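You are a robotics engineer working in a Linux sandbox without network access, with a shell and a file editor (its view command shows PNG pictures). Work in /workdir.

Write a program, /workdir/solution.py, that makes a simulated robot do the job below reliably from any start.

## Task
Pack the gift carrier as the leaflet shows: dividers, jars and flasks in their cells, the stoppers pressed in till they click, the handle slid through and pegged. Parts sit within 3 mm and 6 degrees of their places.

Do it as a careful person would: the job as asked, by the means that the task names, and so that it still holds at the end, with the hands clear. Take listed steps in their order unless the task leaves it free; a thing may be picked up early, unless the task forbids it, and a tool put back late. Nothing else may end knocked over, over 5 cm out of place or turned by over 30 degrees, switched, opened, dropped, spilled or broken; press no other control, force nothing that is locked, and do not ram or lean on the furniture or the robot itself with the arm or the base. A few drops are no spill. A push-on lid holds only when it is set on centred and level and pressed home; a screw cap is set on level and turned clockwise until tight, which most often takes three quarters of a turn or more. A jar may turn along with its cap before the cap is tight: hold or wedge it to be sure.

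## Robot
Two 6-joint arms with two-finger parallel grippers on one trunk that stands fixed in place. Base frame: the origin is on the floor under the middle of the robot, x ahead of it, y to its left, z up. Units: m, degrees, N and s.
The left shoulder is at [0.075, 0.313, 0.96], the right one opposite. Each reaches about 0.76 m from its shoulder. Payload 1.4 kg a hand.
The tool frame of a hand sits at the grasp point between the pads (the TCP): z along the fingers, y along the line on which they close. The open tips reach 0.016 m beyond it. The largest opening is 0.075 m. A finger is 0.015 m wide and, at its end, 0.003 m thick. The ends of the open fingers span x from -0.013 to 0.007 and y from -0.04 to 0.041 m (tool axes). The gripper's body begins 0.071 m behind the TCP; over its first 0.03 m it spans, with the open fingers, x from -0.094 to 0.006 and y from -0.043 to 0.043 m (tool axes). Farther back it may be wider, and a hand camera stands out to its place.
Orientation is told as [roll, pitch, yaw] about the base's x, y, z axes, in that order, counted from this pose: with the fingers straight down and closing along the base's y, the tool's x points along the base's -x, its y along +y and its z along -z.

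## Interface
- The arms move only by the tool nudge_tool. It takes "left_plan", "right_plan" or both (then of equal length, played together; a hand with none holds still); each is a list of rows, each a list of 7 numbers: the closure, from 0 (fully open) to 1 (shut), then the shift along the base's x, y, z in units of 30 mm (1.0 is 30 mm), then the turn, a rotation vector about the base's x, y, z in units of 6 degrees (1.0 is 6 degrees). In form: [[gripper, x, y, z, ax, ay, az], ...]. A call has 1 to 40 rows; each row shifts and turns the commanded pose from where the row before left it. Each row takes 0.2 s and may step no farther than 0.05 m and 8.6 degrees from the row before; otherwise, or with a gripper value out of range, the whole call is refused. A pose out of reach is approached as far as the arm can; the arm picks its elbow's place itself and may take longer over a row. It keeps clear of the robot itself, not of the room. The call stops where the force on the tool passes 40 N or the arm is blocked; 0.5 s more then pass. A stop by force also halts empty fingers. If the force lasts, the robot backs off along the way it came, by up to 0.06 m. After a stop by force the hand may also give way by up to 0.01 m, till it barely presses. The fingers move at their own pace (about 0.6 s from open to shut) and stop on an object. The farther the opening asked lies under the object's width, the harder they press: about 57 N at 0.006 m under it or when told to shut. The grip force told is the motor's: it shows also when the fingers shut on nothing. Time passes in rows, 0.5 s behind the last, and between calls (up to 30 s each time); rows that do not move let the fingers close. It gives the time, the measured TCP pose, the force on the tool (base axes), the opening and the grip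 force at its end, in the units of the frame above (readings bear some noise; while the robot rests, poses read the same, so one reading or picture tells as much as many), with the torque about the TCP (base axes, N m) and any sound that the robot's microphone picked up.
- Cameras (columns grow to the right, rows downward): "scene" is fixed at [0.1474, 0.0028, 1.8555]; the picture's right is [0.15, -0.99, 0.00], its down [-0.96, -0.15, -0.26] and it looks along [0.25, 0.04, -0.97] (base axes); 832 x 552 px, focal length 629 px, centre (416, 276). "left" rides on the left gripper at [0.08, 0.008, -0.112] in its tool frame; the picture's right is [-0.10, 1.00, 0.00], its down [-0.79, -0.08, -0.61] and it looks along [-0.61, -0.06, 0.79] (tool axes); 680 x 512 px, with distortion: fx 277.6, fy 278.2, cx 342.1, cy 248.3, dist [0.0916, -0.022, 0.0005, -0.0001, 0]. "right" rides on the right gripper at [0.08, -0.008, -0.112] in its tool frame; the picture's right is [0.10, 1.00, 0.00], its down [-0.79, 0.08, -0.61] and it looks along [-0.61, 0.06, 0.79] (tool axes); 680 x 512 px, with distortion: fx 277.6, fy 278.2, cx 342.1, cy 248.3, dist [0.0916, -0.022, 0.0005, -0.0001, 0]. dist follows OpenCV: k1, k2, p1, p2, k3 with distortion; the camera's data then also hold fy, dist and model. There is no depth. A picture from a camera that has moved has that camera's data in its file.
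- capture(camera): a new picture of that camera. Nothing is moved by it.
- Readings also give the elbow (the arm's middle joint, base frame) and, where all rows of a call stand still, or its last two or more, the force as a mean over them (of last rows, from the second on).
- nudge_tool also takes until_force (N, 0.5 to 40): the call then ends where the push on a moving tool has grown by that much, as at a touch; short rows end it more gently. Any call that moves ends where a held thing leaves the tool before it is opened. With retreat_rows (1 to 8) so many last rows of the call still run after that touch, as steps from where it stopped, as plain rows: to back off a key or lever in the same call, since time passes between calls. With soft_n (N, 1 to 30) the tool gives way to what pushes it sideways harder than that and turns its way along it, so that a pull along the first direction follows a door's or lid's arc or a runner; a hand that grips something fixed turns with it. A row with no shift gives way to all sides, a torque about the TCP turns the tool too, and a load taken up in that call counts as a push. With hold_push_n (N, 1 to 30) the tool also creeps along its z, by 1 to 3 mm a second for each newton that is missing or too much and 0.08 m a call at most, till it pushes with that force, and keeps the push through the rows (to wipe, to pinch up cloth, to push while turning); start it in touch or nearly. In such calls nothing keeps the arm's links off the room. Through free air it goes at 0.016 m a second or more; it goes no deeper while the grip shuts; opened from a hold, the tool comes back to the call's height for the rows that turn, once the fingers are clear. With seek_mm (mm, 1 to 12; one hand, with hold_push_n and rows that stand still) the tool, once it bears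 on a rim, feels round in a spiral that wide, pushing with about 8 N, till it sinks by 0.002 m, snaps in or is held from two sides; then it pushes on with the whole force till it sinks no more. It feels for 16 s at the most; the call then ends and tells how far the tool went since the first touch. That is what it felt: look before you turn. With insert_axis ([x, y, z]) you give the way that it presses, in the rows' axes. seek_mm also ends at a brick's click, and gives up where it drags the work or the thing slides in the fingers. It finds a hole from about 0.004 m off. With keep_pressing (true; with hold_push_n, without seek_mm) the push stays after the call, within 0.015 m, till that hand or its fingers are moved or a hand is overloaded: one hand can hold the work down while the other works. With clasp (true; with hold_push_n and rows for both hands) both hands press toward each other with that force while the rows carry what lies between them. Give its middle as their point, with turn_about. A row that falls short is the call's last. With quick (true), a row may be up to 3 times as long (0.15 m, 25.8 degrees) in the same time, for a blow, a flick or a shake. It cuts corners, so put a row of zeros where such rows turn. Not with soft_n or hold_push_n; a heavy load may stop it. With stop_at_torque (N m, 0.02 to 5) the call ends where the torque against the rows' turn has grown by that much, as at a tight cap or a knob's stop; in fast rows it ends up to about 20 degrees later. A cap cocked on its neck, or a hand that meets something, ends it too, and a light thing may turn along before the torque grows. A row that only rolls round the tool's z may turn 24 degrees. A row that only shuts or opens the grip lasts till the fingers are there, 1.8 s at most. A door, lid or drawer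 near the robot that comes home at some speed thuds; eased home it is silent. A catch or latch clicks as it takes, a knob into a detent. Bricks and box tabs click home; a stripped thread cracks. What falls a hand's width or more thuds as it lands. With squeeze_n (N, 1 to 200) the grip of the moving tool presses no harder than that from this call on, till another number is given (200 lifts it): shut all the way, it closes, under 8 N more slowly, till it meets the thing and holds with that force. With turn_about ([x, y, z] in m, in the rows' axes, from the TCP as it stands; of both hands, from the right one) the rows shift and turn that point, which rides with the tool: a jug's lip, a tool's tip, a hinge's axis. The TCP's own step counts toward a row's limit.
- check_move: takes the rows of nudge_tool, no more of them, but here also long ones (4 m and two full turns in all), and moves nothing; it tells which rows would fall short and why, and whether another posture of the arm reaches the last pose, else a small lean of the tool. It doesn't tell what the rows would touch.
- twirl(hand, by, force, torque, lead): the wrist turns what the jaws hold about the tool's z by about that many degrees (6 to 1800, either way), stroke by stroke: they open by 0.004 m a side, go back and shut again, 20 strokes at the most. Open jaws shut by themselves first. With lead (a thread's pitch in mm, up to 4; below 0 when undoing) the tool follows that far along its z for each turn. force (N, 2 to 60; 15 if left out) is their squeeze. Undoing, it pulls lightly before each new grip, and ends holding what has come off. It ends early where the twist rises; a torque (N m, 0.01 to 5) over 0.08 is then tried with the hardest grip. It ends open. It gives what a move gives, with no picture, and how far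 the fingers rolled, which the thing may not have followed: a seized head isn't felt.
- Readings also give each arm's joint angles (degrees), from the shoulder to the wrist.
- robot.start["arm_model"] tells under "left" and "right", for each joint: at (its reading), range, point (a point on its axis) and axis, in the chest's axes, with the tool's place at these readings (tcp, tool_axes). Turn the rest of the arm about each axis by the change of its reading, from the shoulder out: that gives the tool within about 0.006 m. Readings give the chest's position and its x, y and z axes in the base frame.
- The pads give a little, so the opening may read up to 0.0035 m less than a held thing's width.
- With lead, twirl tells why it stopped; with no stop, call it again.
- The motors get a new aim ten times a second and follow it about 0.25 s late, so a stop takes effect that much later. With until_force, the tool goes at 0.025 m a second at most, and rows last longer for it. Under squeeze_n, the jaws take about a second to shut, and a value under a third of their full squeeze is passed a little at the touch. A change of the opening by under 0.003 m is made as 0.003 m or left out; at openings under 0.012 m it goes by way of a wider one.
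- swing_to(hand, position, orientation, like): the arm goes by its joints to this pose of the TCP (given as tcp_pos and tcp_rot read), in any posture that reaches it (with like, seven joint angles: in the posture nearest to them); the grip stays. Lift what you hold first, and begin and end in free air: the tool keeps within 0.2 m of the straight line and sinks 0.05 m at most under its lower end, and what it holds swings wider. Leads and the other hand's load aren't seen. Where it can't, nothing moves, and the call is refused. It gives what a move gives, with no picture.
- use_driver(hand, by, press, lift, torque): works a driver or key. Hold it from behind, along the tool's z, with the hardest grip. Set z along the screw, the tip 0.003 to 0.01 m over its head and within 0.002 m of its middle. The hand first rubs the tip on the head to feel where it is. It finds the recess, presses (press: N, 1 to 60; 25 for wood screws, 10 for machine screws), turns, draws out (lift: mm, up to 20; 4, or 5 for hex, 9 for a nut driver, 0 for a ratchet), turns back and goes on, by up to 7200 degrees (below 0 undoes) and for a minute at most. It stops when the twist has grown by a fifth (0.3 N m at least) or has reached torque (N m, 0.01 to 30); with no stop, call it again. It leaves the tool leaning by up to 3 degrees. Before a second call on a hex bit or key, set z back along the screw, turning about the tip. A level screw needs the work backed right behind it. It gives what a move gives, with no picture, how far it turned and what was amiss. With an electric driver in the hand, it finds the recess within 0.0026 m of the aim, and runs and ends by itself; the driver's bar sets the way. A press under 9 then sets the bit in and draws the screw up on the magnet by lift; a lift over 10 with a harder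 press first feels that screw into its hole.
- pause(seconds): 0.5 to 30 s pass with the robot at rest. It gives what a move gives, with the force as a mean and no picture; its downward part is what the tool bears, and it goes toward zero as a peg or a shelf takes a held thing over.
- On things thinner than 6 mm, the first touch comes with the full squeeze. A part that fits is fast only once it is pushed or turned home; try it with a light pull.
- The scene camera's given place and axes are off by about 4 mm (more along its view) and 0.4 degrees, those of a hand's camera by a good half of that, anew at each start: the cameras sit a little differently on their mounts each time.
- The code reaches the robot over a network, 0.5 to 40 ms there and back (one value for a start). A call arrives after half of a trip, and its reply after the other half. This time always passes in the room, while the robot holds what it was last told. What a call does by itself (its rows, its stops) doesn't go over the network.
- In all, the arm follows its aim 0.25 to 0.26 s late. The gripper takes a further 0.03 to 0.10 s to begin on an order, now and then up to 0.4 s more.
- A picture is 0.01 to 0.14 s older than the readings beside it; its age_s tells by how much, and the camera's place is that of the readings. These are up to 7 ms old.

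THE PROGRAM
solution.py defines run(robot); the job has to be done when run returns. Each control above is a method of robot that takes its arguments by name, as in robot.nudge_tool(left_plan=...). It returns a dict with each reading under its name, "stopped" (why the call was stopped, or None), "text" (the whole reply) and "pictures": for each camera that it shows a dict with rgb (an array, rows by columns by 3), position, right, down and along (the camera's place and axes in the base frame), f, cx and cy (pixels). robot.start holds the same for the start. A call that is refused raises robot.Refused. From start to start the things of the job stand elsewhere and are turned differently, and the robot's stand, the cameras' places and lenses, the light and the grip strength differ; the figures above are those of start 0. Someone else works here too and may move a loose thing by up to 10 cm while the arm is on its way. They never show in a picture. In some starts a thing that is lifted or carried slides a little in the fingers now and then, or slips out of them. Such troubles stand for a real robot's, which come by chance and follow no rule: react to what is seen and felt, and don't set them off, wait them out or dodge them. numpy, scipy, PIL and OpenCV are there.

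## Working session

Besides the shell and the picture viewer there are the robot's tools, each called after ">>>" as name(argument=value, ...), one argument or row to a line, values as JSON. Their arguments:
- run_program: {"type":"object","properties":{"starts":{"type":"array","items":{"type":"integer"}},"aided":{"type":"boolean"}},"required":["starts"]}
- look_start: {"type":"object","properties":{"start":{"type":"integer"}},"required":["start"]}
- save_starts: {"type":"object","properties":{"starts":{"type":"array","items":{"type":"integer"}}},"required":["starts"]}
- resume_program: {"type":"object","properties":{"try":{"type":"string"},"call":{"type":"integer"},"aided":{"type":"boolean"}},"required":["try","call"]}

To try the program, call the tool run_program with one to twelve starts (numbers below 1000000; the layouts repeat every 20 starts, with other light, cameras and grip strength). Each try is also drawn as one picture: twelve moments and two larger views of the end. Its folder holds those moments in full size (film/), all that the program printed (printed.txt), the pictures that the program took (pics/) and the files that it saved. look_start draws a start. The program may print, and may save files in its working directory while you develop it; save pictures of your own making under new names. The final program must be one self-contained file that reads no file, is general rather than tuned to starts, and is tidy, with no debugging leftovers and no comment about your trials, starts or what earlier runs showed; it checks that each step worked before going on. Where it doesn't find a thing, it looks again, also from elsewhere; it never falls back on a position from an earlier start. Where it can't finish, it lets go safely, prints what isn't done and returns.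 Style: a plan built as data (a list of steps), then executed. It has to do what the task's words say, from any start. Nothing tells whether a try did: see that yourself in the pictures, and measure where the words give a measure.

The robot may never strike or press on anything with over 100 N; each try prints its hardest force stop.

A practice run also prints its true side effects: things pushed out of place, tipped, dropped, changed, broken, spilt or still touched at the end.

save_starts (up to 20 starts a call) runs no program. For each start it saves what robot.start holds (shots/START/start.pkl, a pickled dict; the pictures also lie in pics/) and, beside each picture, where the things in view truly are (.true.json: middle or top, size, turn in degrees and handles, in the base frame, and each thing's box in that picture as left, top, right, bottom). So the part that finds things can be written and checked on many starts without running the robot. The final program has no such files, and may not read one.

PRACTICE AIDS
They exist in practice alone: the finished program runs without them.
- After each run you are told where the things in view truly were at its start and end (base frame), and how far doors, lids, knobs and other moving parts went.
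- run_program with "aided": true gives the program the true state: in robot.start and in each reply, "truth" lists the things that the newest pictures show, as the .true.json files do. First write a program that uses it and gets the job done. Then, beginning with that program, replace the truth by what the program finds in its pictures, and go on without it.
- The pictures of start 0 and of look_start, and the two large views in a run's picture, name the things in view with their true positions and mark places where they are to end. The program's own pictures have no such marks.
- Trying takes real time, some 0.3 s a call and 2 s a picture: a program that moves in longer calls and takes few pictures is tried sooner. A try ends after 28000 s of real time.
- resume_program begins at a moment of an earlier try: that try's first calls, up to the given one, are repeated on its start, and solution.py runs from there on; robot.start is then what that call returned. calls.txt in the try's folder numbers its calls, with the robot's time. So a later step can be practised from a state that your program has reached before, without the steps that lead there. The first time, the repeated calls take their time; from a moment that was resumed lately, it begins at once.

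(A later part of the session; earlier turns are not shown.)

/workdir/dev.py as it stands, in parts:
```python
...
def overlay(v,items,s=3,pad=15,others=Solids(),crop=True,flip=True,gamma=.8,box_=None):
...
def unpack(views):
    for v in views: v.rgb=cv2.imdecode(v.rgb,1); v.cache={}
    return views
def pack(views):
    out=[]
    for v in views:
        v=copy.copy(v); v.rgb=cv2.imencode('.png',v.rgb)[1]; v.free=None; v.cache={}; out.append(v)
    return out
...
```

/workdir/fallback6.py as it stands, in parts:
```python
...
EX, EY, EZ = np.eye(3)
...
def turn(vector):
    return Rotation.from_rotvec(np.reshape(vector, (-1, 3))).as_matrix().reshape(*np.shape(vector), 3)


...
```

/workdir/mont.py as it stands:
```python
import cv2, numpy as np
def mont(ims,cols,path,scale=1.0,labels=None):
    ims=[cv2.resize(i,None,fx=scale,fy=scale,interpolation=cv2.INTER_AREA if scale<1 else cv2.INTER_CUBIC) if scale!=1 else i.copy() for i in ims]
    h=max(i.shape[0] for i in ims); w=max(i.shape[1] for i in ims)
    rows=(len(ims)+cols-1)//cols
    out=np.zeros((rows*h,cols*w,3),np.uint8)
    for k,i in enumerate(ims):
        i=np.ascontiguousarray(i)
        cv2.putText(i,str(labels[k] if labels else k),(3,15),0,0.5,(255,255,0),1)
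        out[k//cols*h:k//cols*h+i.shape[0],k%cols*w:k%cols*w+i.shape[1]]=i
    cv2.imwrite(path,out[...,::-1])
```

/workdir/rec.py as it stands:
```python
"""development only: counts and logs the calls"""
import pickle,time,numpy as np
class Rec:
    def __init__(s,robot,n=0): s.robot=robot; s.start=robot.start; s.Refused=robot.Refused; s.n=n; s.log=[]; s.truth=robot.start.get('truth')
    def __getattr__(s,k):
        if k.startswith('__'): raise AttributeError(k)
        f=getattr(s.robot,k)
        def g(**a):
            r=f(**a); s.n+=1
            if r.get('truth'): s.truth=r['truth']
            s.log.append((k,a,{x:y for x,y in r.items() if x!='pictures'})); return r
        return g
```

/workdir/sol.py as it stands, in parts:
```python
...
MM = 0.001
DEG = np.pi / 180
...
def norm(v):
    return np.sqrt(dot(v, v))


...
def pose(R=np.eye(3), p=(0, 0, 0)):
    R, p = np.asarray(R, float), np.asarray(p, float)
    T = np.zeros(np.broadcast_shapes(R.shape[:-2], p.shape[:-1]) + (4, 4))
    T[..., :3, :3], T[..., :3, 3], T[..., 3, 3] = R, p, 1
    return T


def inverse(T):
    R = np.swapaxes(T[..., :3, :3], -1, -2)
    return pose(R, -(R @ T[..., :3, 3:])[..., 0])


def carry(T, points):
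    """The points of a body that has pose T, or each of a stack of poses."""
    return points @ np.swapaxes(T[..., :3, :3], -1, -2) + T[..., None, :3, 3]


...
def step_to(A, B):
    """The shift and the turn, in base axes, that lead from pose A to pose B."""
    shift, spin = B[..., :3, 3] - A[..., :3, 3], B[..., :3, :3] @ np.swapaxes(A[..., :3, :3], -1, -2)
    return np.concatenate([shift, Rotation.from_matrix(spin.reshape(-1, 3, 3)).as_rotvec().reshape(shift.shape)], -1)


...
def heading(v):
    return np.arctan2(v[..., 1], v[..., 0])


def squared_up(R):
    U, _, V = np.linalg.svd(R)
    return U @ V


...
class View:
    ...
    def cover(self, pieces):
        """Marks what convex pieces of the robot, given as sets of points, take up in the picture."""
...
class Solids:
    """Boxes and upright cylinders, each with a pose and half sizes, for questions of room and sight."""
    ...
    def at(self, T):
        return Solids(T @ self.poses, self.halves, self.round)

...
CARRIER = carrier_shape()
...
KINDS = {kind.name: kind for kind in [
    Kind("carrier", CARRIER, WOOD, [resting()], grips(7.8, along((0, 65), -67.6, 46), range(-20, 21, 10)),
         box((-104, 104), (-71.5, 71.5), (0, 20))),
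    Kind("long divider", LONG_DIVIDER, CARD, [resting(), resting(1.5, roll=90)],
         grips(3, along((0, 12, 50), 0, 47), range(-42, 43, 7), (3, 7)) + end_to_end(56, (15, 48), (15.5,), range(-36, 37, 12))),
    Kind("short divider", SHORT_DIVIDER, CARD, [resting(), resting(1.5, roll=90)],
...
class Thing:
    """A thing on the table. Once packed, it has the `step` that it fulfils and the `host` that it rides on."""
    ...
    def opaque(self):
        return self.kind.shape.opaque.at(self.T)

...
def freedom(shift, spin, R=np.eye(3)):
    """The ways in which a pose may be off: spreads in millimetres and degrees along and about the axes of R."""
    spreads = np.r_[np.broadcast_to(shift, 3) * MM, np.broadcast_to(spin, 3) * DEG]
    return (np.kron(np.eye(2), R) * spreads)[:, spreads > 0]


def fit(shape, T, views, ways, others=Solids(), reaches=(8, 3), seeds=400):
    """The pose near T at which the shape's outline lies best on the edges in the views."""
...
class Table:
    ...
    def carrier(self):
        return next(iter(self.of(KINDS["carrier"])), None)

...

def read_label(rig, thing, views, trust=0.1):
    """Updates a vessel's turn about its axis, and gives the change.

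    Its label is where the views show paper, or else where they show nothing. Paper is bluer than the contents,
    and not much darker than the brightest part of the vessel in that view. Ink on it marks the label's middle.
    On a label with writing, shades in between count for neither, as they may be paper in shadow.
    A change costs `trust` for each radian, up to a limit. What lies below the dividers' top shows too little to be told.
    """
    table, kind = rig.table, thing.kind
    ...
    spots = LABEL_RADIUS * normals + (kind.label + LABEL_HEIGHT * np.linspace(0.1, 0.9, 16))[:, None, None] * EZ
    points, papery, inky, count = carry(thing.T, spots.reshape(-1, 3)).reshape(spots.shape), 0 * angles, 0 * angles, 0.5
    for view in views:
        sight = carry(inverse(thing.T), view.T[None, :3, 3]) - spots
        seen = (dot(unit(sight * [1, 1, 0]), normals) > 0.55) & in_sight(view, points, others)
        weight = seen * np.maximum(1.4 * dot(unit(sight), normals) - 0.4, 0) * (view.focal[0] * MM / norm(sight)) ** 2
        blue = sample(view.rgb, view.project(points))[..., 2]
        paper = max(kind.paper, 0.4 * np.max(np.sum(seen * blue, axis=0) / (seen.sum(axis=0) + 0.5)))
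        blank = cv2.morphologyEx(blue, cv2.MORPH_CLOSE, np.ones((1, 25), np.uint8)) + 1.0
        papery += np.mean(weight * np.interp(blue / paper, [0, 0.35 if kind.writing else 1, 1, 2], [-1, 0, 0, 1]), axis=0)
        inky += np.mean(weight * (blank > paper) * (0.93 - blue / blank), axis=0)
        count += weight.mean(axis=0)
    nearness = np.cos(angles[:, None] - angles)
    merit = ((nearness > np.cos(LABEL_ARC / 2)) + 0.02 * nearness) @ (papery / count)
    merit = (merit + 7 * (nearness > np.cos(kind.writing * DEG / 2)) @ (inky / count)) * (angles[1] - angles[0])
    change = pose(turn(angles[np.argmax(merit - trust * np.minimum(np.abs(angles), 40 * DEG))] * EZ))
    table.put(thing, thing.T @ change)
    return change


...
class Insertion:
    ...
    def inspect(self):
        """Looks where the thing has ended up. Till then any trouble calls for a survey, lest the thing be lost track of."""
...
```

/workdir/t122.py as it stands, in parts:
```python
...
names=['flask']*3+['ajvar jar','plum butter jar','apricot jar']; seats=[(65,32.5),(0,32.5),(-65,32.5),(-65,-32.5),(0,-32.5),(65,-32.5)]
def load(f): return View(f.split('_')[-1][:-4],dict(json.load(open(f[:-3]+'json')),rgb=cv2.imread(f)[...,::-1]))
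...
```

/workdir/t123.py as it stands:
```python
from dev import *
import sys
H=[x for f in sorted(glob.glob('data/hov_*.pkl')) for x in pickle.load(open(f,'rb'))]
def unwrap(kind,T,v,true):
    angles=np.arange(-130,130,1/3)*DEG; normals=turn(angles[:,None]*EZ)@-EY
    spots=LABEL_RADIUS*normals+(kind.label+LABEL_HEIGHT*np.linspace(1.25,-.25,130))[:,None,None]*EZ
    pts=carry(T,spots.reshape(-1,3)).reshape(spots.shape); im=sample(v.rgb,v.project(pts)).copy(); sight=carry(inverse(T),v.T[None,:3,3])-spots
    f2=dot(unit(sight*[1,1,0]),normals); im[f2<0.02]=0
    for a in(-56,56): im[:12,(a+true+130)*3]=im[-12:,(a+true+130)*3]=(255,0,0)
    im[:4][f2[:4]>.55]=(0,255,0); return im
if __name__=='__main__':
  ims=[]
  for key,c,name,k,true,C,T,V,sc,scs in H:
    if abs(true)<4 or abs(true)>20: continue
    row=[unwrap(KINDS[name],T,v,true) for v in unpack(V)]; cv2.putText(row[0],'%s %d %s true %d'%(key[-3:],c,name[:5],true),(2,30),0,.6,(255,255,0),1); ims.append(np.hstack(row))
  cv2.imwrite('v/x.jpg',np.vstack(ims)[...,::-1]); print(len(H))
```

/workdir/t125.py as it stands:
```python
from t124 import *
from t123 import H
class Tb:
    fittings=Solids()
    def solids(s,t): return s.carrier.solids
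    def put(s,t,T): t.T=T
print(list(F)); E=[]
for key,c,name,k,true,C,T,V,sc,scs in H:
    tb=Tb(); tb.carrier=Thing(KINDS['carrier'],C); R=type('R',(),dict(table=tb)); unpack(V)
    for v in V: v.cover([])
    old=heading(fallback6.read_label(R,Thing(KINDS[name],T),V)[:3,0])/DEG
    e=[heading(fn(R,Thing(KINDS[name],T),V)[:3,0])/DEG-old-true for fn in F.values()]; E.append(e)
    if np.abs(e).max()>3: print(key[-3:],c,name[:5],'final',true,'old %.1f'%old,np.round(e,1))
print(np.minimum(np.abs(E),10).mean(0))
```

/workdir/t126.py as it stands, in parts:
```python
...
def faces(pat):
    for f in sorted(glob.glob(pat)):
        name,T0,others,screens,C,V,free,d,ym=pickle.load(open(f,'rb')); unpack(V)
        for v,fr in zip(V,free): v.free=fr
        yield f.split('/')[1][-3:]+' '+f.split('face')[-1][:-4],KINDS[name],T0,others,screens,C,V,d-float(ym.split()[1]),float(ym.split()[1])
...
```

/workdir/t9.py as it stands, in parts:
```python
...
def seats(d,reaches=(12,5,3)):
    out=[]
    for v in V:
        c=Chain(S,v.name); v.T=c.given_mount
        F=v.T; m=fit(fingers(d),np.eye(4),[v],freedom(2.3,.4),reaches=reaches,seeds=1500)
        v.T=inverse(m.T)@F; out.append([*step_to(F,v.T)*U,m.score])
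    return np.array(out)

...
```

```bash
cd /workdir && cat > t133.py <<'EOF'
from dev import *
import sol,inspect
src=inspect.getsource(sol.read_label).replace("    change = pose(","    KEEP[:]=[angles,merit,papery/count,inky/count]\n    change = pose(")
g=dict(vars(sol),KEEP=[]); exec(src,g); fn=g['read_label']
class Tb:
    fittings=Solids()
    def solids(s,t): return s.carrier.solids
    def put(s,t,T): t.T=T
C,T,V=pickle.load(open('data/s222_713.pkl','rb')); V=unpack(V)
for v in V: v.cover([])
tb=Tb(); tb.carrier=Thing(KINDS['carrier'],C); R=type('R',(),dict(table=tb)); kind=KINDS['flask']
print(norm(V[1].T[:3,3]-T[:3,3]), carry(inverse(T),V[1].T[None,:3,3]))
for d in ((0,0,0),(2,0,0),(-2,0,0),(0,2,0),(0,-2,0),(0,0,3),(0,0,-3),(-2.7,2.3,7)):
    a=heading(fn(R,Thing(kind,T@pose(p=np.array(d)*MM)),V)[:3,0])/DEG; A,m,p,i=g['KEEP']
    print(d,round(a,1),np.round(np.interp(np.arange(-20,11,2.5),A/DEG,m-m.max()),3))
fn(R,Thing(kind,T),V); A,m,p,i=g['KEEP']; xs=np.arange(-75,50,5)
print(xs); print(np.round(np.interp(xs,A/DEG,p),2)); print(np.round(7*np.interp(xs,A/DEG,i),2))
EOF
OMP_NUM_THREADS=1 timeout 200 python t133.py; sed -n 40,60p harness.py
```

```text
0.42811321883169495 [[-0.07 -0.28  0.32]]
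(0, 0, 0) -1.0 [-0.01 -0.01 -0.01 -0.01 -0.01 -0.   -0.    0.   -0.   -0.01 -0.01 -0.02 -0.02]
(2, 0, 0) -5.0 [-0.01 -0.01 -0.   -0.   -0.   -0.   -0.   -0.01 -0.01 -0.02 -0.02 -0.03 -0.03]
(-2, 0, 0) 0.0 [-0.01 -0.01 -0.01 -0.01 -0.01 -0.01 -0.01 -0.   -0.   -0.   -0.01 -0.01 -0.03]
(0, 2, 0) 0.0 [-0.01 -0.01 -0.01 -0.01 -0.01 -0.01 -0.   -0.   -0.   -0.01 -0.01 -0.04 -0.07]
(0, -2, 0) -2.0 [-0.01 -0.01 -0.01 -0.01 -0.01 -0.   -0.   -0.   -0.01 -0.01 -0.01 -0.01 -0.02]
(0, 0, 3) -0.5 [-0.01 -0.01 -0.01 -0.01 -0.01 -0.   -0.   -0.   -0.   -0.01 -0.01 -0.02 -0.02]
(0, 0, -3) -0.5 [-0.01 -0.01 -0.01 -0.01 -0.01 -0.   -0.    0.   -0.   -0.01 -0.01 -0.02 -0.02]
(-2.7, 2.3, 7) 0.0 [-0.   -0.   -0.   -0.01 -0.01 -0.01 -0.01 -0.01 -0.   -0.01 -0.04 -0.06 -0.09]
[-75 -70 -65 -60 -55 -50 -45 -40 -35 -30 -25 -20 -15 -10  -5   0   5  10  15  20  25  30  35  40  45]
[0.   0.   0.   0.   0.   0.   0.   0.   0.06 0.17 0.26 0.27 0.27 0.28 0.29 0.31 0.3  0.3  0.28 0.26 0.23 0.19 0.14 0.   0.  ]
[ 0.    0.    0.    0.    0.    0.    0.   -0.01 -0.13 -0.14 -0.14 -0.01  0.02  0.02 -0.01 -0.09 -0.04 -0.13 -0.08 -0.11 -0.1  -0.08 -0.05  0.    0.  ]
        say('   fit',thing.kind.name,''.join(v.name[0] for v in views),'%.2f n%d'%(m.score,m.count),'d',f1(d),true_miss(rig,thing,m.T))
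        if (thing.kind.shape is not CARRIER or bad or len(views)==1) and len(views)<4:
            for v in views:
                try: S['ims'].append(overlay(v,[(thing.shape,m.T)],others=rig.table.screens(thing),pad=25,box_=260)); S['lab'].append('%d %s %.2f'%(S['r'].n,v.name[0],m.score))
                except Exception: pass
        if bad: raise bad
        return m
    sol.best_fit=best_fit
    rl=sol.read_label
    def read_label(rig,thing,views,*a,**k):
        if not thing.kind.filled: return np.eye(4)
        T0=thing.T; ch=rl(rig,thing,views,*a,**k); d=heading(T0[:3,:3].T@thing.T[:3,0])/DEG
        say('   label',thing.kind.name,''.join(v.name[0] for v in views)[:4],'z %.0f d %.1f'%(thing.T[2,3]*1000,d),yaw_miss(rig,thing))
        if sys._getframe(1).f_code.co_name=='face': pickle.dump((thing.kind.name,T0,rig.table.solids(thing)+rig.table.fittings,rig.table.screens(thing),rig.table.carrier.T,pack(views),[v.free for v in views],d,yaw_miss(rig,thing)),open('face%d.pkl'%S['r'].n,'wb'))
        if abs(d)>4 and len(views)<4: pickle.dump((thing.kind,T0,rig.table.solids(thing)+rig.table.fittings,[(v.name,v.rgb,v.T,v.free) for v in views]),open('lab%d.pkl'%S['r'].n,'wb'))
        return ch
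    sol.read_label=read_label
    snd=Arm.send
    def send(self,aims,rest=0,o={}):
        a0=self.aim; r=snd(self,aims,rest); rep=self.rig.reply
        LOG.append(dict(side=self.side,n=S['r'].n,a0=a0,aims=np.array(aims),aim=self.aim,read=self.read,rest=rest,o=o,held=self.held and self.held.kind.name,F=self.reading('ft_force'),stopped=r))
```

```bash
cd /workdir && cat > t124.py <<'EOF'
from dev import *
import sys,json,sol,inspect,importlib
import fallback6
src=inspect.getsource(sol.read_label)
se=lambda r,c:[('np.ones((1, 25), np.uint8)','np.ones((%d, %d), np.uint8)'%(r,c))]
k=lambda n:[('merit + 7 *','merit + %d *'%n)]
th=lambda t:[('(0.93 -','(%g -'%t)]
alts={'now':[],'5x25':se(5,25),'7x25':se(7,25),'7x25 .9':se(7,25)+th(.9),'7x25 .88':se(7,25)+th(.88),'9x25 .9':se(9,25)+th(.9),'7x25 .9 k10':se(7,25)+th(.9)+k(10),'7x1 .92':se(7,1)+th(.92),'1x61':se(1,61)+th(.9)}
F={}
for k,a in alts.items():
    g=dict(vars(sol)); s=src
    for x,y in a: assert x in s; s=s.replace(x,y)
    exec(s,g); F[k]=g['read_label']
EOF
cat > t134.py <<'EOF'
from t124 import *
from t126 import faces
print(list(F)); E=[]
def cases():
    for x in faces('runs/06[89]*/face*.pkl'):
        if x[1].writing: yield x
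    C,T,V=pickle.load(open('data/s222_713.pkl','rb')); V=unpack(V)
    for v in V: v.cover([])
    yield '222',KINDS['flask'],T,Thing(KINDS['carrier'],C).solids,None,C,V,-1.5,0
for tag,kind,T0,others,screens,C,V,true,err in cases():
    tb=type('T',(),dict(fittings=Solids(),carrier=Thing(KINDS['carrier'],C),solids=lambda s,t:others,put=lambda s,t,T:None))(); R=type('R',(),dict(table=tb))
    e=np.array([[(heading(fn(R,Thing(kind,T0@pose(turn(EZ*(true+a)*DEG))),V)[:3,0])/DEG+a+180)%360-180 for fn in F.values()] for a in(-8,8)]); E.append(e)
    print(tag,'%.2f'%norm(V[1].T[:3,3]-T0[:3,3]),' '.join('%5.1f/%-5.1f'%tuple(x) for x in e.T))
print(np.abs(E).mean((0,1)))
EOF
OMP_NUM_THREADS=1 timeout 200 python t134.py
```

```text
['now', '5x25', '7x25', '7x25 .9', '7x25 .88', '9x25 .9', '7x25 .9 k10', '7x1 .92', '1x61']
214 131 0.33  -0.5/0.5     0.5/1.0     0.5/1.0     0.0/0.5    -0.5/0.0     0.0/0.5     0.0/0.5    -0.5/0.0     0.0/0.5  
214 272 0.23  -1.0/-1.0   -1.0/-1.0   -1.0/-1.0   -1.0/-1.0   -1.0/-1.0   -1.0/-1.0   -1.0/-1.0   -1.5/-1.0   -1.0/-1.0 
214 86 0.27  -1.0/-0.5   -1.0/-0.5   -1.0/-0.5   -1.0/-0.5   -1.0/-0.5   -1.0/-0.5   -1.0/-0.5   -1.0/-0.5   -1.0/-0.5 
214 86 0.27  -1.5/-1.0   -1.5/-1.0   -1.5/-1.0   -1.5/-1.0   -1.5/-1.0   -1.5/-1.0   -1.5/-1.0   -1.5/-1.0   -1.5/-1.0 
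222 0.43  -8.0/0.5    -3.0/0.5    -2.5/0.0    -2.0/0.0    -2.0/0.0    -2.0/0.0    -2.0/0.0    -2.5/0.0    -8.0/0.5  
[1.55 1.1  1.   0.85 0.85 0.85 0.85 0.95 1.5 ]
```

```bash
cd /workdir && cat > t135.py <<'EOF'
"""collects face views from unaided runs, with the true turn at that moment"""
from dev import *
import json,sys
from t122 import load,names,seats
RUNS={'070_start234':(413,-5,-91,(-91,-91,-92),(-91,-90,-92)),'070_start260':(414,83,-90,(-90,-94,-91),(-90,-90,-89)),'070_start235':(372,19,-91,(-89,-90,-92),(-92,-91,-92)),
'070_start222':(369,4,-87,(-87,-86,-80),(-87,-88,-87)),'070_start229':(371,25,-89,(-90,-89,-89),(-90,-88,-89))}
for key in list(RUNS)[int(sys.argv[1])::2]:
    cx,cy,yaw,fl,ja=RUNS[key]; run='runs/'+key; C=pose(turn(EZ*yaw*DEG),np.array([cx,cy,760])*MM); out=[]
    fs=[f for f in sorted(glob.glob(run+'/pics/*.png'),key=lambda f:int(f.split('/')[-1].split('_')[0])) if not f.split('/')[-1].startswith('000')]
    caps=[(int(l.split()[0]),f) for l,f in zip([l for l in open(run+'/calls.txt') if 'capture' in l],fs)]
    pairs=[]
    for (c,f),(d,g) in zip(caps,caps[1:]):
        if d!=c+1 or 'scene' in f+g: continue
        j=json.load(open(f[:-3]+'json')); A=squared_up(np.stack([j['right'],j['down'],j['along']],1)); s=1 if 'left' in f else -1
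        Rm=squared_up(np.array([[-.1*s,1,0],[-.79,-.08*s,-.61],[-.61,-.06*s,.79]]).T); tcp=np.array(j['position'])-A@Rm.T@[.08,.008*s,-.112]
        pairs.append((c,f,g,A,carry(inverse(C),tcp[None])[0]*1e3))
    found={}
    for (c,f,g,A,p),(c2,_,_,_,p2),(c3,_,_,A3,p3) in zip(pairs,pairs[1:],pairs[2:]):
        if not 160<p[2]<215 or norm(p-p2)>2 or not 45<p[2]-p3[2]<75: continue
        k=int(np.argmin([np.hypot(*(p[:2]-q)) for q in seats]))
        V=[load(f),load(g)]
        for v in V:
            m=max((fit(CARRIER,C,[v],freedom(a,b),Solids(),(24,12,6,3,2),1500) for a,b in((12,4),(6,2))),key=lambda m:m.score*m.count**.2); v.T=C@inverse(m.T)@v.T; v.sc=m.score
        kind=KINDS[names[k]]; T=C@pose(p=np.r_[seats[k],85.5]*MM)
        m=max((fit(kind.shape,T,V,freedom(a,b),CARRIER.opaque.at(C),(12,6,3,2),1500) for a,b in((3,1.5),(6,3))),key=lambda m:m.score)
        T=m.T@pose(turn(EZ*(yaw*DEG-heading(m.T[:3,0])))); d=step_to(pose(A),pose(A3))[5]/DEG
        found[k]=(key,c,names[k],k,(fl+ja)[k]-yaw-d,C,T,pack(V),m.score,[v.sc for v in V])
        print(key,c,k,'turned by %.1f final %d score %.2f dist %.2f'%(d,(fl+ja)[k]-yaw,m.score,norm(V[1].T[:3,3]-T[:3,3])),flush=True)
    pickle.dump(list(found.values()),open('data/fac_%s.pkl'%key,'wb'))
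EOF
export OMP_NUM_THREADS=1; (timeout 200 python t135.py 0 > o0.txt 2>&1 &  timeout 200 python t135.py 1 > o1.txt 2>&1; wait); cat o0.txt o1.txt
cat > t136.py <<'EOF'
from t124 import *
H=[x for f in sorted(glob.glob('data/fac_*.pkl')) for x in pickle.load(open(f,'rb'))]
class Tb:
    fittings=Solids()
    def solids(s,t): return s.carrier.solids
    def put(s,t,T): t.T=T
print(list(F)); E=[]
for key,c,name,k,true,C,T,V,sc,scs in H:
    if k>2: continue
    tb=Tb(); tb.carrier=Thing(KINDS['carrier'],C); R=type('R',(),dict(table=tb)); unpack(V); kind=KINDS[name]
    for v in V: v.cover([])
    e=np.array([[(heading(fn(R,Thing(kind,T@pose(turn(EZ*(true+a)*DEG))),V)[:3,0])/DEG+a+180)%360-180 for fn in F.values()] for a in(-8,8)]); E.append(e)
    print(key[-3:],k,'%.2f'%norm(V[1].T[:3,3]-T[:3,3]),' '.join('%5.1f/%-5.1f'%tuple(x) for x in e.T))
print(np.abs(E).mean((0,1)))
EOF
timeout 200 python t136.py
```

```text
070_start234 222 0 turned by -1.8 final 0 score 0.63 dist 0.26
070_start234 281 1 turned by 0.8 final 0 score 0.63 dist 0.32
070_start234 375 2 turned by -1.3 final -1 score 0.33 dist 0.27
070_start234 698 3 turned by -1.7 final 0 score 0.71 dist 0.31
070_start234 743 4 turned by 2.2 final 1 score 0.62 dist 0.26
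070_start234 788 5 turned by -1.8 final -1 score 0.60 dist 0.25
070_start235 211 0 turned by 1.3 final 2 score 0.45 dist 0.30
070_start235 276 1 turned by 0.5 final 1 score 0.59 dist 0.29
070_start235 568 3 turned by -2.4 final -1 score 0.54 dist 0.33
070_start235 665 4 turned by -1.9 final 0 score 0.65 dist 0.28
070_start235 710 5 turned by 0.9 final -1 score 0.63 dist 0.25
070_start229 210 0 turned by -0.2 final -1 score 0.47 dist 0.29
070_start229 255 1 turned by 0.6 final 0 score 0.55 dist 0.29
070_start229 300 2 turned by 0.3 final 0 score 0.55 dist 0.31
070_start229 486 3 turned by -0.6 final -1 score 0.66 dist 0.36
070_start229 621 5 turned by -0.6 final 0 score 0.56 dist 0.28
070_start260 244 0 turned by 0.5 final 0 score 0.37 dist 0.28
070_start260 389 1 turned by 0.8 final -4 score 0.43 dist 0.27
070_start260 434 2 turned by -0.5 final -1 score 0.52 dist 0.28
070_start260 652 3 turned by -0.4 final 0 score 0.53 dist 0.30
070_start260 702 4 turned by 6.8 final 0 score 0.39 dist 0.30
070_start260 747 5 turned by 2.6 final 1 score 0.42 dist 0.29
070_start222 378 0 turned by 3.2 final 0 score 0.51 dist 0.22
070_start222 521 1 turned by 1.6 final 1 score 0.54 dist 0.33
070_start222 713 2 turned by 6.9 final 7 score 0.50 dist 0.43
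070_start222 1161 3 turned by -1.5 final 0 score 0.67 dist 0.31
070_start222 1266 5 turned by -2.1 final 0 score 0.59 dist 0.28
['now', '5x25', '7x25', '7x25 .9', '7x25 .88', '9x25 .9', '7x25 .9 k10', '7x1 .92', '1x61']
222 0 0.22  -4.5/-3.0   -4.5/-3.0   -4.5/-2.5   -4.5/-2.5   -5.0/-3.0   -4.5/-3.0   -2.5/-2.5   -4.5/-2.5   45.5/45.0 
222 1 0.33  -1.5/-0.5   -1.5/-1.0   -1.5/-1.0   -1.5/-0.5   -0.5/-0.5   -1.5/-0.5   -1.5/-0.5   -1.5/-0.5   -0.5/-0.5 
222 2 0.43  -8.0/-1.0   -4.5/-1.5   -4.0/-2.0   -4.0/-1.5   -4.0/-1.5   -4.0/-1.5   -3.5/-2.0   -4.5/-2.0   -8.0/-1.0 
229 0 0.29  -4.5/0.0    -5.5/-3.5    0.0/1.0     0.0/1.0     0.0/1.0     0.0/1.0     0.0/1.0     0.0/4.5    -4.5/-0.5 
229 1 0.29   0.5/0.5     0.5/0.5     0.5/0.5     0.5/0.5     0.5/0.5     0.5/0.5     0.5/0.5     0.5/0.5     0.5/0.5  
229 2 0.31   0.5/0.5     0.5/1.0     0.5/1.0     0.5/0.5     0.0/0.5     0.5/0.5     0.5/0.5     0.5/0.5     0.0/0.5  
234 0 0.26   0.5/0.5     0.5/1.0     0.5/1.0     0.5/1.0     0.5/1.0     0.5/1.0     0.5/1.0     0.5/1.0     0.0/0.5  
234 1 0.32  -0.5/0.0    -0.5/0.0     0.0/0.0    -0.5/0.0    -0.5/-0.5   -0.5/0.0    -0.5/-0.5   -0.5/0.0    -0.5/-0.5 
234 2 0.27   2.5/4.0   -20.5/-20.5  40.0/40.0   40.0/40.0   40.0/40.0   40.0/40.0   40.0/40.0   40.0/40.0    4.5/5.0  
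235 0 0.30  -2.0/-1.0   -2.0/-1.0   -2.0/-1.0   -2.0/-1.0   -2.0/-1.0   -2.0/-1.0   -2.0/-2.0   -1.5/-1.0   -2.0/-1.0 
235 1 0.29  -2.0/-0.5   -1.0/-0.5   -2.0/-0.5   -2.0/-0.5   -2.0/-0.5   -2.0/-0.5   -2.0/-1.0   -2.0/-0.5   -2.0/-0.5 
260 0 0.28  -1.5/-2.0   -1.5/-2.0   -1.5/-2.0   -1.5/-2.0   -1.5/-2.0   -1.5/-2.0   -2.0/-2.0   -1.5/-2.0   -1.5/-2.0 
260 1 0.27   3.5/5.0     4.5/5.0     4.5/5.0     4.5/5.0     3.5/5.0     4.5/5.0     4.5/5.0     4.5/5.0    64.5/65.5 
260 2 0.28   0.5/1.0     0.5/2.0     0.5/2.0     0.5/1.0     0.5/0.5     0.5/1.0     0.5/0.5     0.5/1.5     0.5/0.5  
[1.86 3.23 4.34 4.27 4.21 4.29 4.27 4.43 9.21]
```

```bash
cd /workdir && cat > t137.py <<'EOF'
from dev import *
from t123 import unwrap
H=[x for f in sorted(glob.glob('data/fac_*.pkl')) for x in pickle.load(open(f,'rb'))]
ims=[]
for key,c,name,k,true,C,T,V,sc,scs in H:
    if (key[-3:],k) not in (('234',2),('222',0),('260',1),('229',0),('222',2)): continue
    unpack(V); row=[unwrap(KINDS[name],T,v,int(round(true))) for v in V]; cv2.putText(row[0],'%s %d %.2f %s %s'%(key[-3:],k,sc,np.round(scs,2),np.round((inverse(C)@T)[:3,3]*1e3)),(2,30),0,.6,(255,255,0),1)
    crops=[cv2.resize(overlay(v,[(KINDS[name].shape,T)],others=Solids(),pad=15,box_=260),(200,200)) for v in V]
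    ims.append(np.hstack([cv2.resize(r,(600,200)) for r in row]+crops))
cv2.imwrite('v/x.jpg',np.vstack(ims)[...,::-1])
EOF
OMP_NUM_THREADS=1 timeout 100 python t137.py
```

```text
Traceback (most recent call last):
  File "/workdir/t137.py", line 8, in <module>
    crops=[cv2.resize(overlay(v,[(KINDS[name].shape,T)],others=Solids(),pad=15,box_=260),(200,200)) for v in V]
                      ~~~~~~~^^^^^^^^^^^^^^^^^^^^^^^^^^^^^^^^^^^^^^^^^^^^^^^^^^^^^^^^^^^
  File "/workdir/dev.py", line 35, in overlay
    p,t,seen=sh.outline(carry(inverse(T),v.T[None,:3,3])[0]); p=carry(T,p[seen]); p=p[in_sight(v,p,others+sh.opaque.at(T))]; P.append(v.project(p))
                                                                                      ~~~~~~~~^^^^^^^^^^^^^^^^^^^^^^^^^^^^
  File "/workdir/sol.py", line 722, in in_sight
    seen = sample(view.free, np.round(view.project(points))) > 0
           ~~~~~~^^^^^^^^^^^^^^^^^^^^^^^^^^^^^^^^^^^^^^^^^^^
  File "/workdir/sol.py", line 278, in sample
    values = cv2.remap(image, padded, None, cv2.INTER_LINEAR)
cv2.error: OpenCV(4.12.0) /io/opencv/modules/imgproc/src/imgwarp.cpp:694: error: (-215:Assertion failed) !ssize.empty() in function 'remapBilinear'
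```

View /workdir/v/x.jpg

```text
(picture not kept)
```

```bash
cd /workdir && sed -i 's/    unpack(V); row=/    unpack(V); [v.cover([]) for v in V]; row=/' t137.py && OMP_NUM_THREADS=1 timeout 100 python t137.py
```

```text
(no output)
```

View /workdir/v/x.jpg

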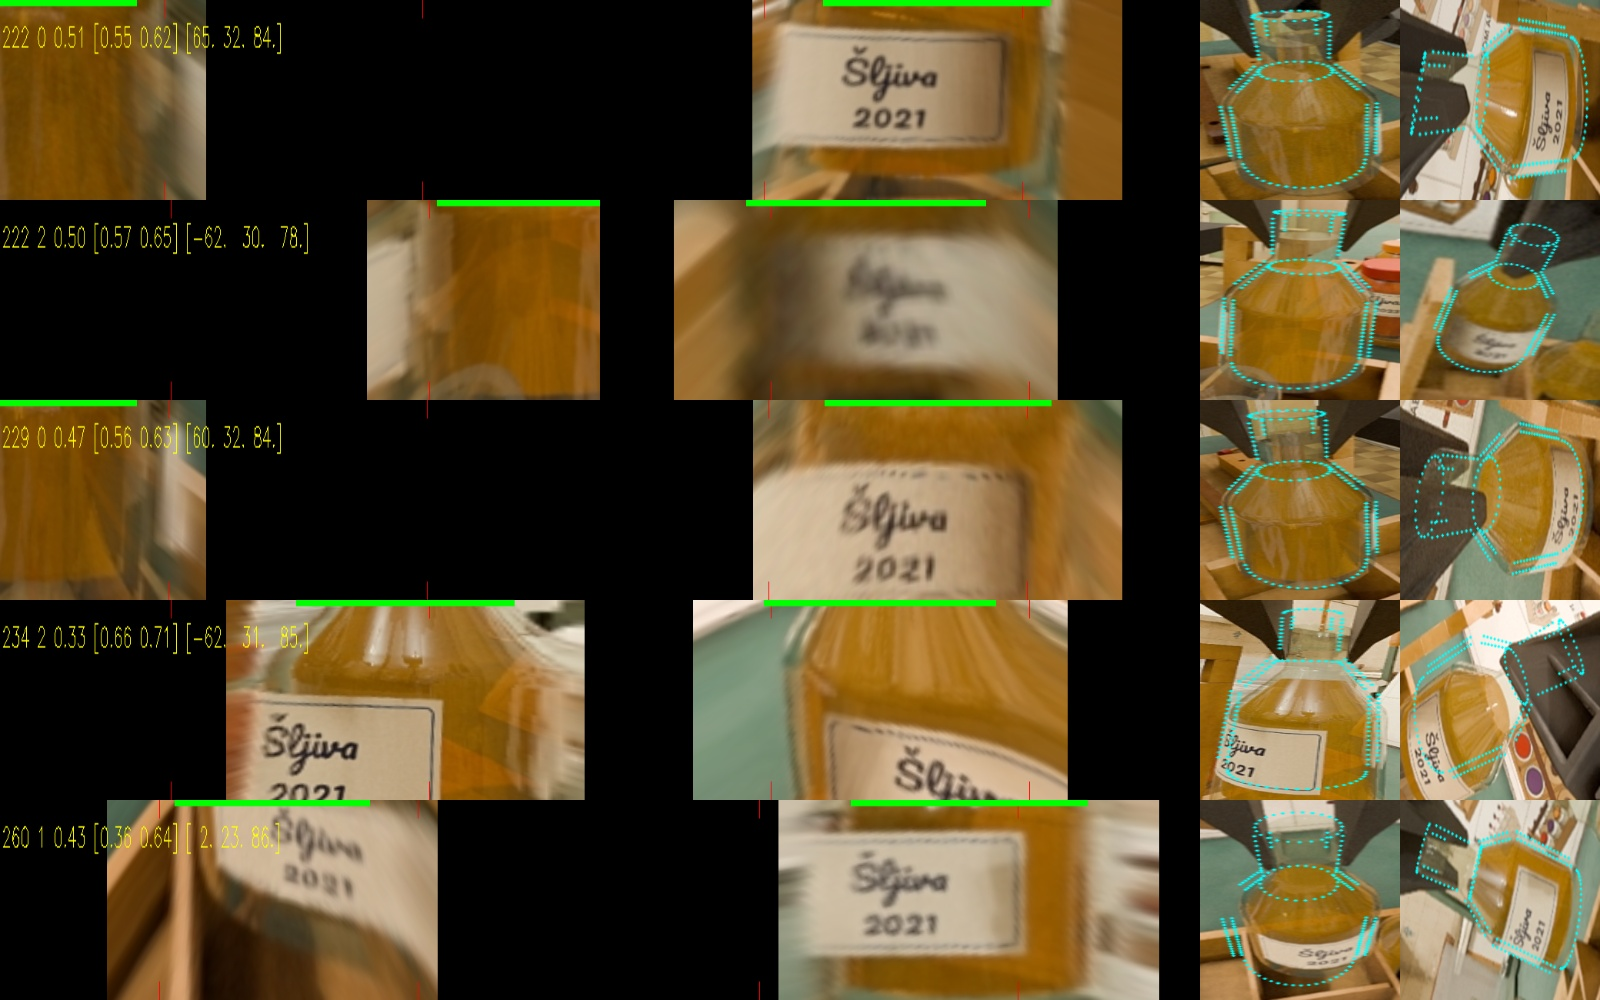

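```bash
cd /workdir && cat > t124.py <<'EOF'
from dev import *
import sys,json,sol,inspect,importlib
import fallback6
src=inspect.getsource(sol.read_label)
old='cv2.morphologyEx(blue, cv2.MORPH_CLOSE, np.ones((1, 25), np.uint8))'
se=lambda r,c:[(old,'cv2.morphologyEx(np.pad(blue, 9, "edge"), cv2.MORPH_CLOSE, np.ones((%d, %d), np.uint8))[9:-9, 9:-9]'%(r,c))]
k=lambda n:[('merit + 7 *','merit + %d *'%n)]
th=lambda t:[('(0.93 -','(%g -'%t)]
alts={'now':[],'7x25':se(7,25),'7x25 .92':se(7,25)+th(.92),'7x25 .9':se(7,25)+th(.9),'9x25 .92':se(9,25)+th(.92),'9x25 .9':se(9,25)+th(.9),'9x25 .92 k10':se(9,25)+th(.92)+k(10),'9x25 .9 k10':se(9,25)+th(.9)+k(10)}
F={}
for k,a in alts.items():
    g=dict(vars(sol)); s=src
    for x,y in a: assert x in s; s=s.replace(x,y)
    exec(s,g); F[k]=g['read_label']
EOF
export OMP_NUM_THREADS=1; (timeout 200 python t134.py > o0.txt 2>&1; timeout 200 python t136.py >> o0.txt 2>&1) & timeout 200 python t125.py > o1.txt 2>&1; wait; cat o0.txt o1.txt; cat t118b.py t120b.py
```

```text
['now', '7x25', '7x25 .92', '7x25 .9', '9x25 .92', '9x25 .9', '9x25 .92 k10', '9x25 .9 k10']
214 131 0.33  -0.5/0.5     0.5/1.0     0.0/1.0    -0.5/0.5     0.0/1.0    -0.5/0.5     0.0/1.0    -0.5/0.0  
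214 272 0.23  -1.0/-1.0   -1.5/-1.0   -1.5/-1.0   -1.5/-1.0   -1.5/-1.0   -1.5/-1.0   -1.0/-1.0   -1.5/-1.0 
214 86 0.27  -1.0/-0.5   -1.0/-0.5   -1.0/-0.5   -1.0/-0.5   -1.0/-0.5   -1.0/-0.5   -0.5/-0.5   -1.0/-0.5 
214 86 0.27  -1.5/-1.0   -1.5/-1.0   -1.5/-1.0   -1.5/-1.0   -1.5/-1.0   -1.5/-1.0   -1.5/-1.0   -1.5/-1.0 
222 0.43  -8.0/0.5    -2.0/0.0    -2.0/0.0    -2.0/0.0    -2.0/0.0    -2.0/0.0    -1.5/0.0    -1.5/0.0  
[1.55 1.   0.95 0.95 0.95 0.95 0.8  0.85]
['now', '7x25', '7x25 .92', '7x25 .9', '9x25 .92', '9x25 .9', '9x25 .92 k10', '9x25 .9 k10']
222 0 0.22  -4.5/-3.0   -4.5/-3.0   -4.5/-3.0   -4.5/-3.0   -4.5/-3.0   -4.5/-3.0   -3.5/-2.5   -3.5/-2.5 
222 1 0.33  -1.5/-0.5   -1.5/-0.5   -1.5/-0.5   -1.5/-0.5   -1.5/-0.5   -1.5/-0.5   -1.5/-0.5   -0.5/-0.5 
222 2 0.43  -8.0/-1.0   -4.0/-1.5   -4.0/-1.5   -3.5/-1.5   -4.0/-1.5   -3.5/-1.5   -3.5/-2.0   -3.5/-2.0 
229 0 0.29  -4.5/0.0    -4.5/0.0    -4.5/0.0    -4.5/0.0    -4.5/0.0    -4.5/0.0    -3.5/0.0    -3.5/-0.5 
229 1 0.29   0.5/0.5     0.5/0.5     0.5/0.5     0.5/0.5     0.5/0.5     0.5/0.5     0.5/0.5     0.5/0.5  
229 2 0.31   0.5/0.5     0.5/1.0     0.5/0.5     0.5/0.5     0.5/0.5     0.5/0.5     0.5/0.5     0.0/0.5  
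234 0 0.26   0.5/0.5     0.5/1.0     0.5/1.0     0.5/1.0     0.5/1.0     0.5/1.0     0.5/1.0     0.5/0.5  
234 1 0.32  -0.5/0.0    -0.5/0.0    -0.5/0.0    -0.5/-0.5   -0.5/0.0    -0.5/-0.5   -0.5/0.0    -0.5/-0.5 
234 2 0.27   2.5/4.0    40.0/40.0   40.0/40.0   40.0/40.0   40.0/40.0   40.0/40.0   40.0/40.0   40.0/40.0 
235 0 0.30  -2.0/-1.0   -2.0/-1.0   -2.0/-1.0   -2.0/-1.0   -2.0/-1.0   -2.0/-1.0   -2.0/-2.0   -2.0/-2.0 
235 1 0.29  -2.0/-0.5   -2.0/-0.5   -2.0/-0.5   -2.0/-0.5   -2.0/-0.5   -2.0/-0.5   -2.0/-0.5   -2.0/-1.0 
260 0 0.28  -1.5/-2.0   -1.5/-2.0   -1.5/-2.0   -1.5/-2.0   -1.5/-2.0   -1.5/-2.0   -2.0/-2.0   -2.0/-2.0 
260 1 0.27   3.5/5.0     4.5/5.0     4.0/5.0     3.5/5.0     4.0/5.0     3.5/5.0     4.5/5.0     3.5/5.0  
260 2 0.28   0.5/1.0     0.5/1.5     0.5/1.0     0.5/0.5     0.5/1.0     0.5/0.5     0.5/1.0     0.5/0.5  
[1.86 4.45 4.39 4.36 4.39 4.36 4.38 4.3 ]
['now', '7x25', '7x25 .92', '7x25 .9', '9x25 .92', '9x25 .9', '9x25 .92 k10', '9x25 .9 k10']
209 516 ajvar final -5 old 0.0 [5. 5. 5. 5. 5. 5. 5. 5.]
212 235 flask final 1 old -3.5 [-6.   5.5  5.5  5.5  5.   5.   5.   5. ]
213 289 flask final 0 old -6.5 [6.5 6.5 6.5 6.5 6.5 6.5 6.5 6.5]
217 320 flask final 1 old 0.0 [-165. -150. -150. -165. -149. -149. -149. -149.]
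220 744 plum  final -36 old -30.0 [36. 36. 36. 36. 36. 36. 36. 36.]
214 218 flask final 7 old -3.5 [-3.5 -3.5 -3.5 -3.5 -3.5 -3.5 -3.5 -3.5]
214 549 ajvar final -4 old 0.0 [4. 4. 4. 4. 4. 4. 4. 4.]
240 607 plum  final -8 old 0.0 [8. 8. 8. 8. 8. 8. 8. 8.]
[1.48 1.48 1.49 1.45 1.48 1.45 1.47 1.42]
from t124 import *
import harness
if __name__=='__main__':
  print(' '*34,list(F)); E=[]
  for f in sorted(glob.glob('runs/06[12]_start*/lab*.pkl')):
    run=f.rsplit('/',1)[0]; kind,T0,others,vs=pickle.load(open(f,'rb')); V=[]; kind=KINDS[kind.name]
    n=int(f.split('lab')[-1][:-4]); l=[l for l in open(run+'/dev.txt') if l.startswith('%4d    label'%n)][-1].split(); true=float(l[l.index('d')+1])-float(l[l.index('yawerr')+1])
    if len({v[0] for v in vs})>1 and T0[2,3]<.83 and kind.name=='flask': continue
    for name,rgb,T,free in vs:
        v=View(name,dict(json.load(open(run+'/pics/000_%s.json'%name)),rgb=rgb)); v.T=T; v.free=free; V.append(v)
    ck=max((int(c.split('ck')[-1][:-4]),c) for c in glob.glob(run+'/ck*.pkl') if int(c.split('ck')[-1][:-4])<n)[1]
    rig=pickle.load(open(ck,'rb'))[0]; tb=rig.table; tb.solids=lambda *a:others
    e=[((heading(fn(rig,Thing(kind,T0),V)[:3,0])/DEG-true+180)%360-180) for fn in F.values()]; E.append(e)
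    print(run[-3:],'%4d %-6s %-2s z%.0f true %6.1f'%(n,kind.name[:6],''.join(v.name[0] for v in V),T0[2,3]*1e3,true),' '.join('%6.1f'%x for x in e))
  print(np.minimum(np.abs(E),10).mean(0))
from t124 import *
import harness
if __name__=='__main__':
  S=collections.defaultdict(list); E=collections.defaultdict(list)
  for n in range(20):
    _,V,X=calibrated(n,'cal'); rig=type('R',(),{})(); tb=rig.table=pickle.load(open('data/tb%d.pkl'%n,'rb')); tr=truth(n)
    for t in tb.things:
        t.kind=KINDS[t.kind.name]
        if not t.kind.filled or t.T[2,2]<.9: continue
        u=min((u for u in tr if kname(u)==t.kind.name),key=lambda u:norm(np.array(u['centre'])-t.middle))
        T0=t.T.copy(); e=[]
        for fn in F.values(): t.T=T0.copy(); fn(rig,t,V,0); e.append((heading(t.T[:3,0])/DEG-u['yaw']+180)%360-180)
        E[t.kind.name].append(e)
        if max(map(abs,e))>8: print(n,t.kind.name,np.round(e))
        T=T0@pose(turn(EZ*(u['yaw']*DEG-heading(T0[:3,0])))); t.T=T
        a=np.arange(-180,180,4)*DEG; nr=turn(a[:,None]*EZ)@-EY; sp=LABEL_RADIUS*nr+(t.kind.label+LABEL_HEIGHT*np.linspace(.1,.9,10))[:,None,None]*EZ; P=carry(T,sp.reshape(-1,3)).reshape(sp.shape); oth=tb.solids(t)+tb.fittings
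        for v in V:
            s=carry(inverse(T),v.T[None,:3,3])-sp; seen=(dot(unit(s*[1,1,0]),nr)>.55)&in_sight(v,P,oth)&(dot(unit(s),nr)>.45); B=sample(v.rgb,v.project(P))[...,2]
            for tag,m in (('paper',abs(a)<45*DEG),('fill',abs(a)>68*DEG)):
                if (seen&m).sum()>40: S[t.kind.name,tag].append(B[seen&m].mean())
  for k in sorted(S): print(k,len(S[k]),np.percentile(S[k],[0,2,10,50,90,98,100]).round())
  for k in E: print(k,np.minimum(np.abs(E[k]),20).mean(0))
```

```bash
cd /workdir && export OMP_NUM_THREADS=1; sed -i "s/^alts=.*/alts={'now':[],'9x25 .9':se(9,25)+th(.9),'9x25 .9 k10':se(9,25)+th(.9)+k(10)}/" t124.py; timeout 100 python t120b.py > o0.txt 2>&1 & timeout 100 python t118b.py > o1.txt 2>&1; wait; grep -v "^(" o0.txt; grep -E "flask|^\[|now" o1.txt; grep -n "until\|skip\|troubles" harness.py; grep -n "def look" -A14 src/i_rig.py
```

```text
2 flask [-97. -97. -97.]
12 flask [ 21. -15. -15.]
17 flask [34. 34. 34.]
ajvar jar [0.33 0.33 0.33]
plum butter jar [0.6 0.6 0.6]
flask [1.67 1.5  1.49]
apricot jar [0.53 0.53 0.53]
                                   ['now', '9x25 .9', '9x25 .9 k10']
142  386 flask  l  z820 true   76.8    4.2    4.2    4.2
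142  401 flask  ll z787 true -218.1  152.6  151.6  151.6
142  418 flask  l  z782 true  111.1 -111.1 -111.1 -111.1
142  428 flask  ll z761 true  119.8 -119.8 -119.8 -119.8
142  446 flask  lr z842 true -209.0    1.5    1.5    1.5
142  452 flask  l  z793 true -131.9  131.9  131.9  131.9
142  462 flask  ll z760 true  -77.7   77.7   77.7   77.7
142  480 flask  lr z843 true  -50.2    1.7    1.7    1.7
142  517 flask  ll z760 true   -3.5    3.5    3.5    3.5
142  535 flask  lr z838 true    5.4    0.6    0.6    0.6
152  270 flask  lr z846 true   23.5   -2.0   -1.5   -1.0
152  917 flask  lr z846 true  -59.5   -1.5   -1.5   -1.5
177  247 flask  lr z844 true  -63.6   -0.9   -0.9   -0.9
177  385 flask  ll z761 true  -29.8   38.3   38.3   38.3
177  403 flask  lr z842 true  -37.2    0.2    0.2    0.2
177  916 flask  lr z847 true  -18.8    0.3    0.3    0.3
182  211 flask  lr z841 true   -3.8   -0.2   -1.2   -1.2
182  226 flask  lr z848 true    7.1   -7.1   -7.1   -7.1
182  279 flask  lr z837 true   23.2   -0.2    0.3    0.8
182  496 flask  ll z788 true -335.3  148.3  148.8  148.3
182  540 flask  lr z843 true  118.0    0.5    0.0    0.5
186  318 flask  ll z790 true   49.2    0.3    0.3    0.8
186  344 flask  ll z760 true    0.2   -6.2   -6.2   -6.2
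186  362 flask  lr z842 true    6.2   -0.2   -0.2   -0.2
195  342 flask  ll z799 true  -55.2   -1.3   -1.3   -1.3
197  260 flask  lr z848 true  -54.4   -1.1   -0.6   -0.6
197  405 flask  lr z841 true    6.2   -0.7   -1.2   -1.2
[3.92 3.93 3.96]
147:    for k in cfg.get('skip',[]): rig.tried[PACKING[k]]=99
158:        while (step:=next_step(rig)) and idx(step)<cfg.get('until',99) and len(notes)<cfg.get('troubles',6):
41:    def look(self, name):
42-        view = View(name, self.robot.capture(camera=name)["pictures"][name],
43-                    {side: (arm.read, arm.opening) for side, arm in self.arms.items()})
44-        if name in self.arms:
45-            arm = self.arms[name]
46-            read = view.T @ inverse(arm.chain.given_mount)
47-            arm.offsets.append(step_to(read, arm.read))
48-            view.hands[name] = stepped(read, np.median(arm.offsets, axis=0)), arm.opening
49-            view.T = arm.chain.camera(view.hands[name][0])
50-        elif self.overhead is not None:
51-            view.T = self.overhead
52-        self.mask(view)
53-        return view
54-
55-    def mask(self, view):
```

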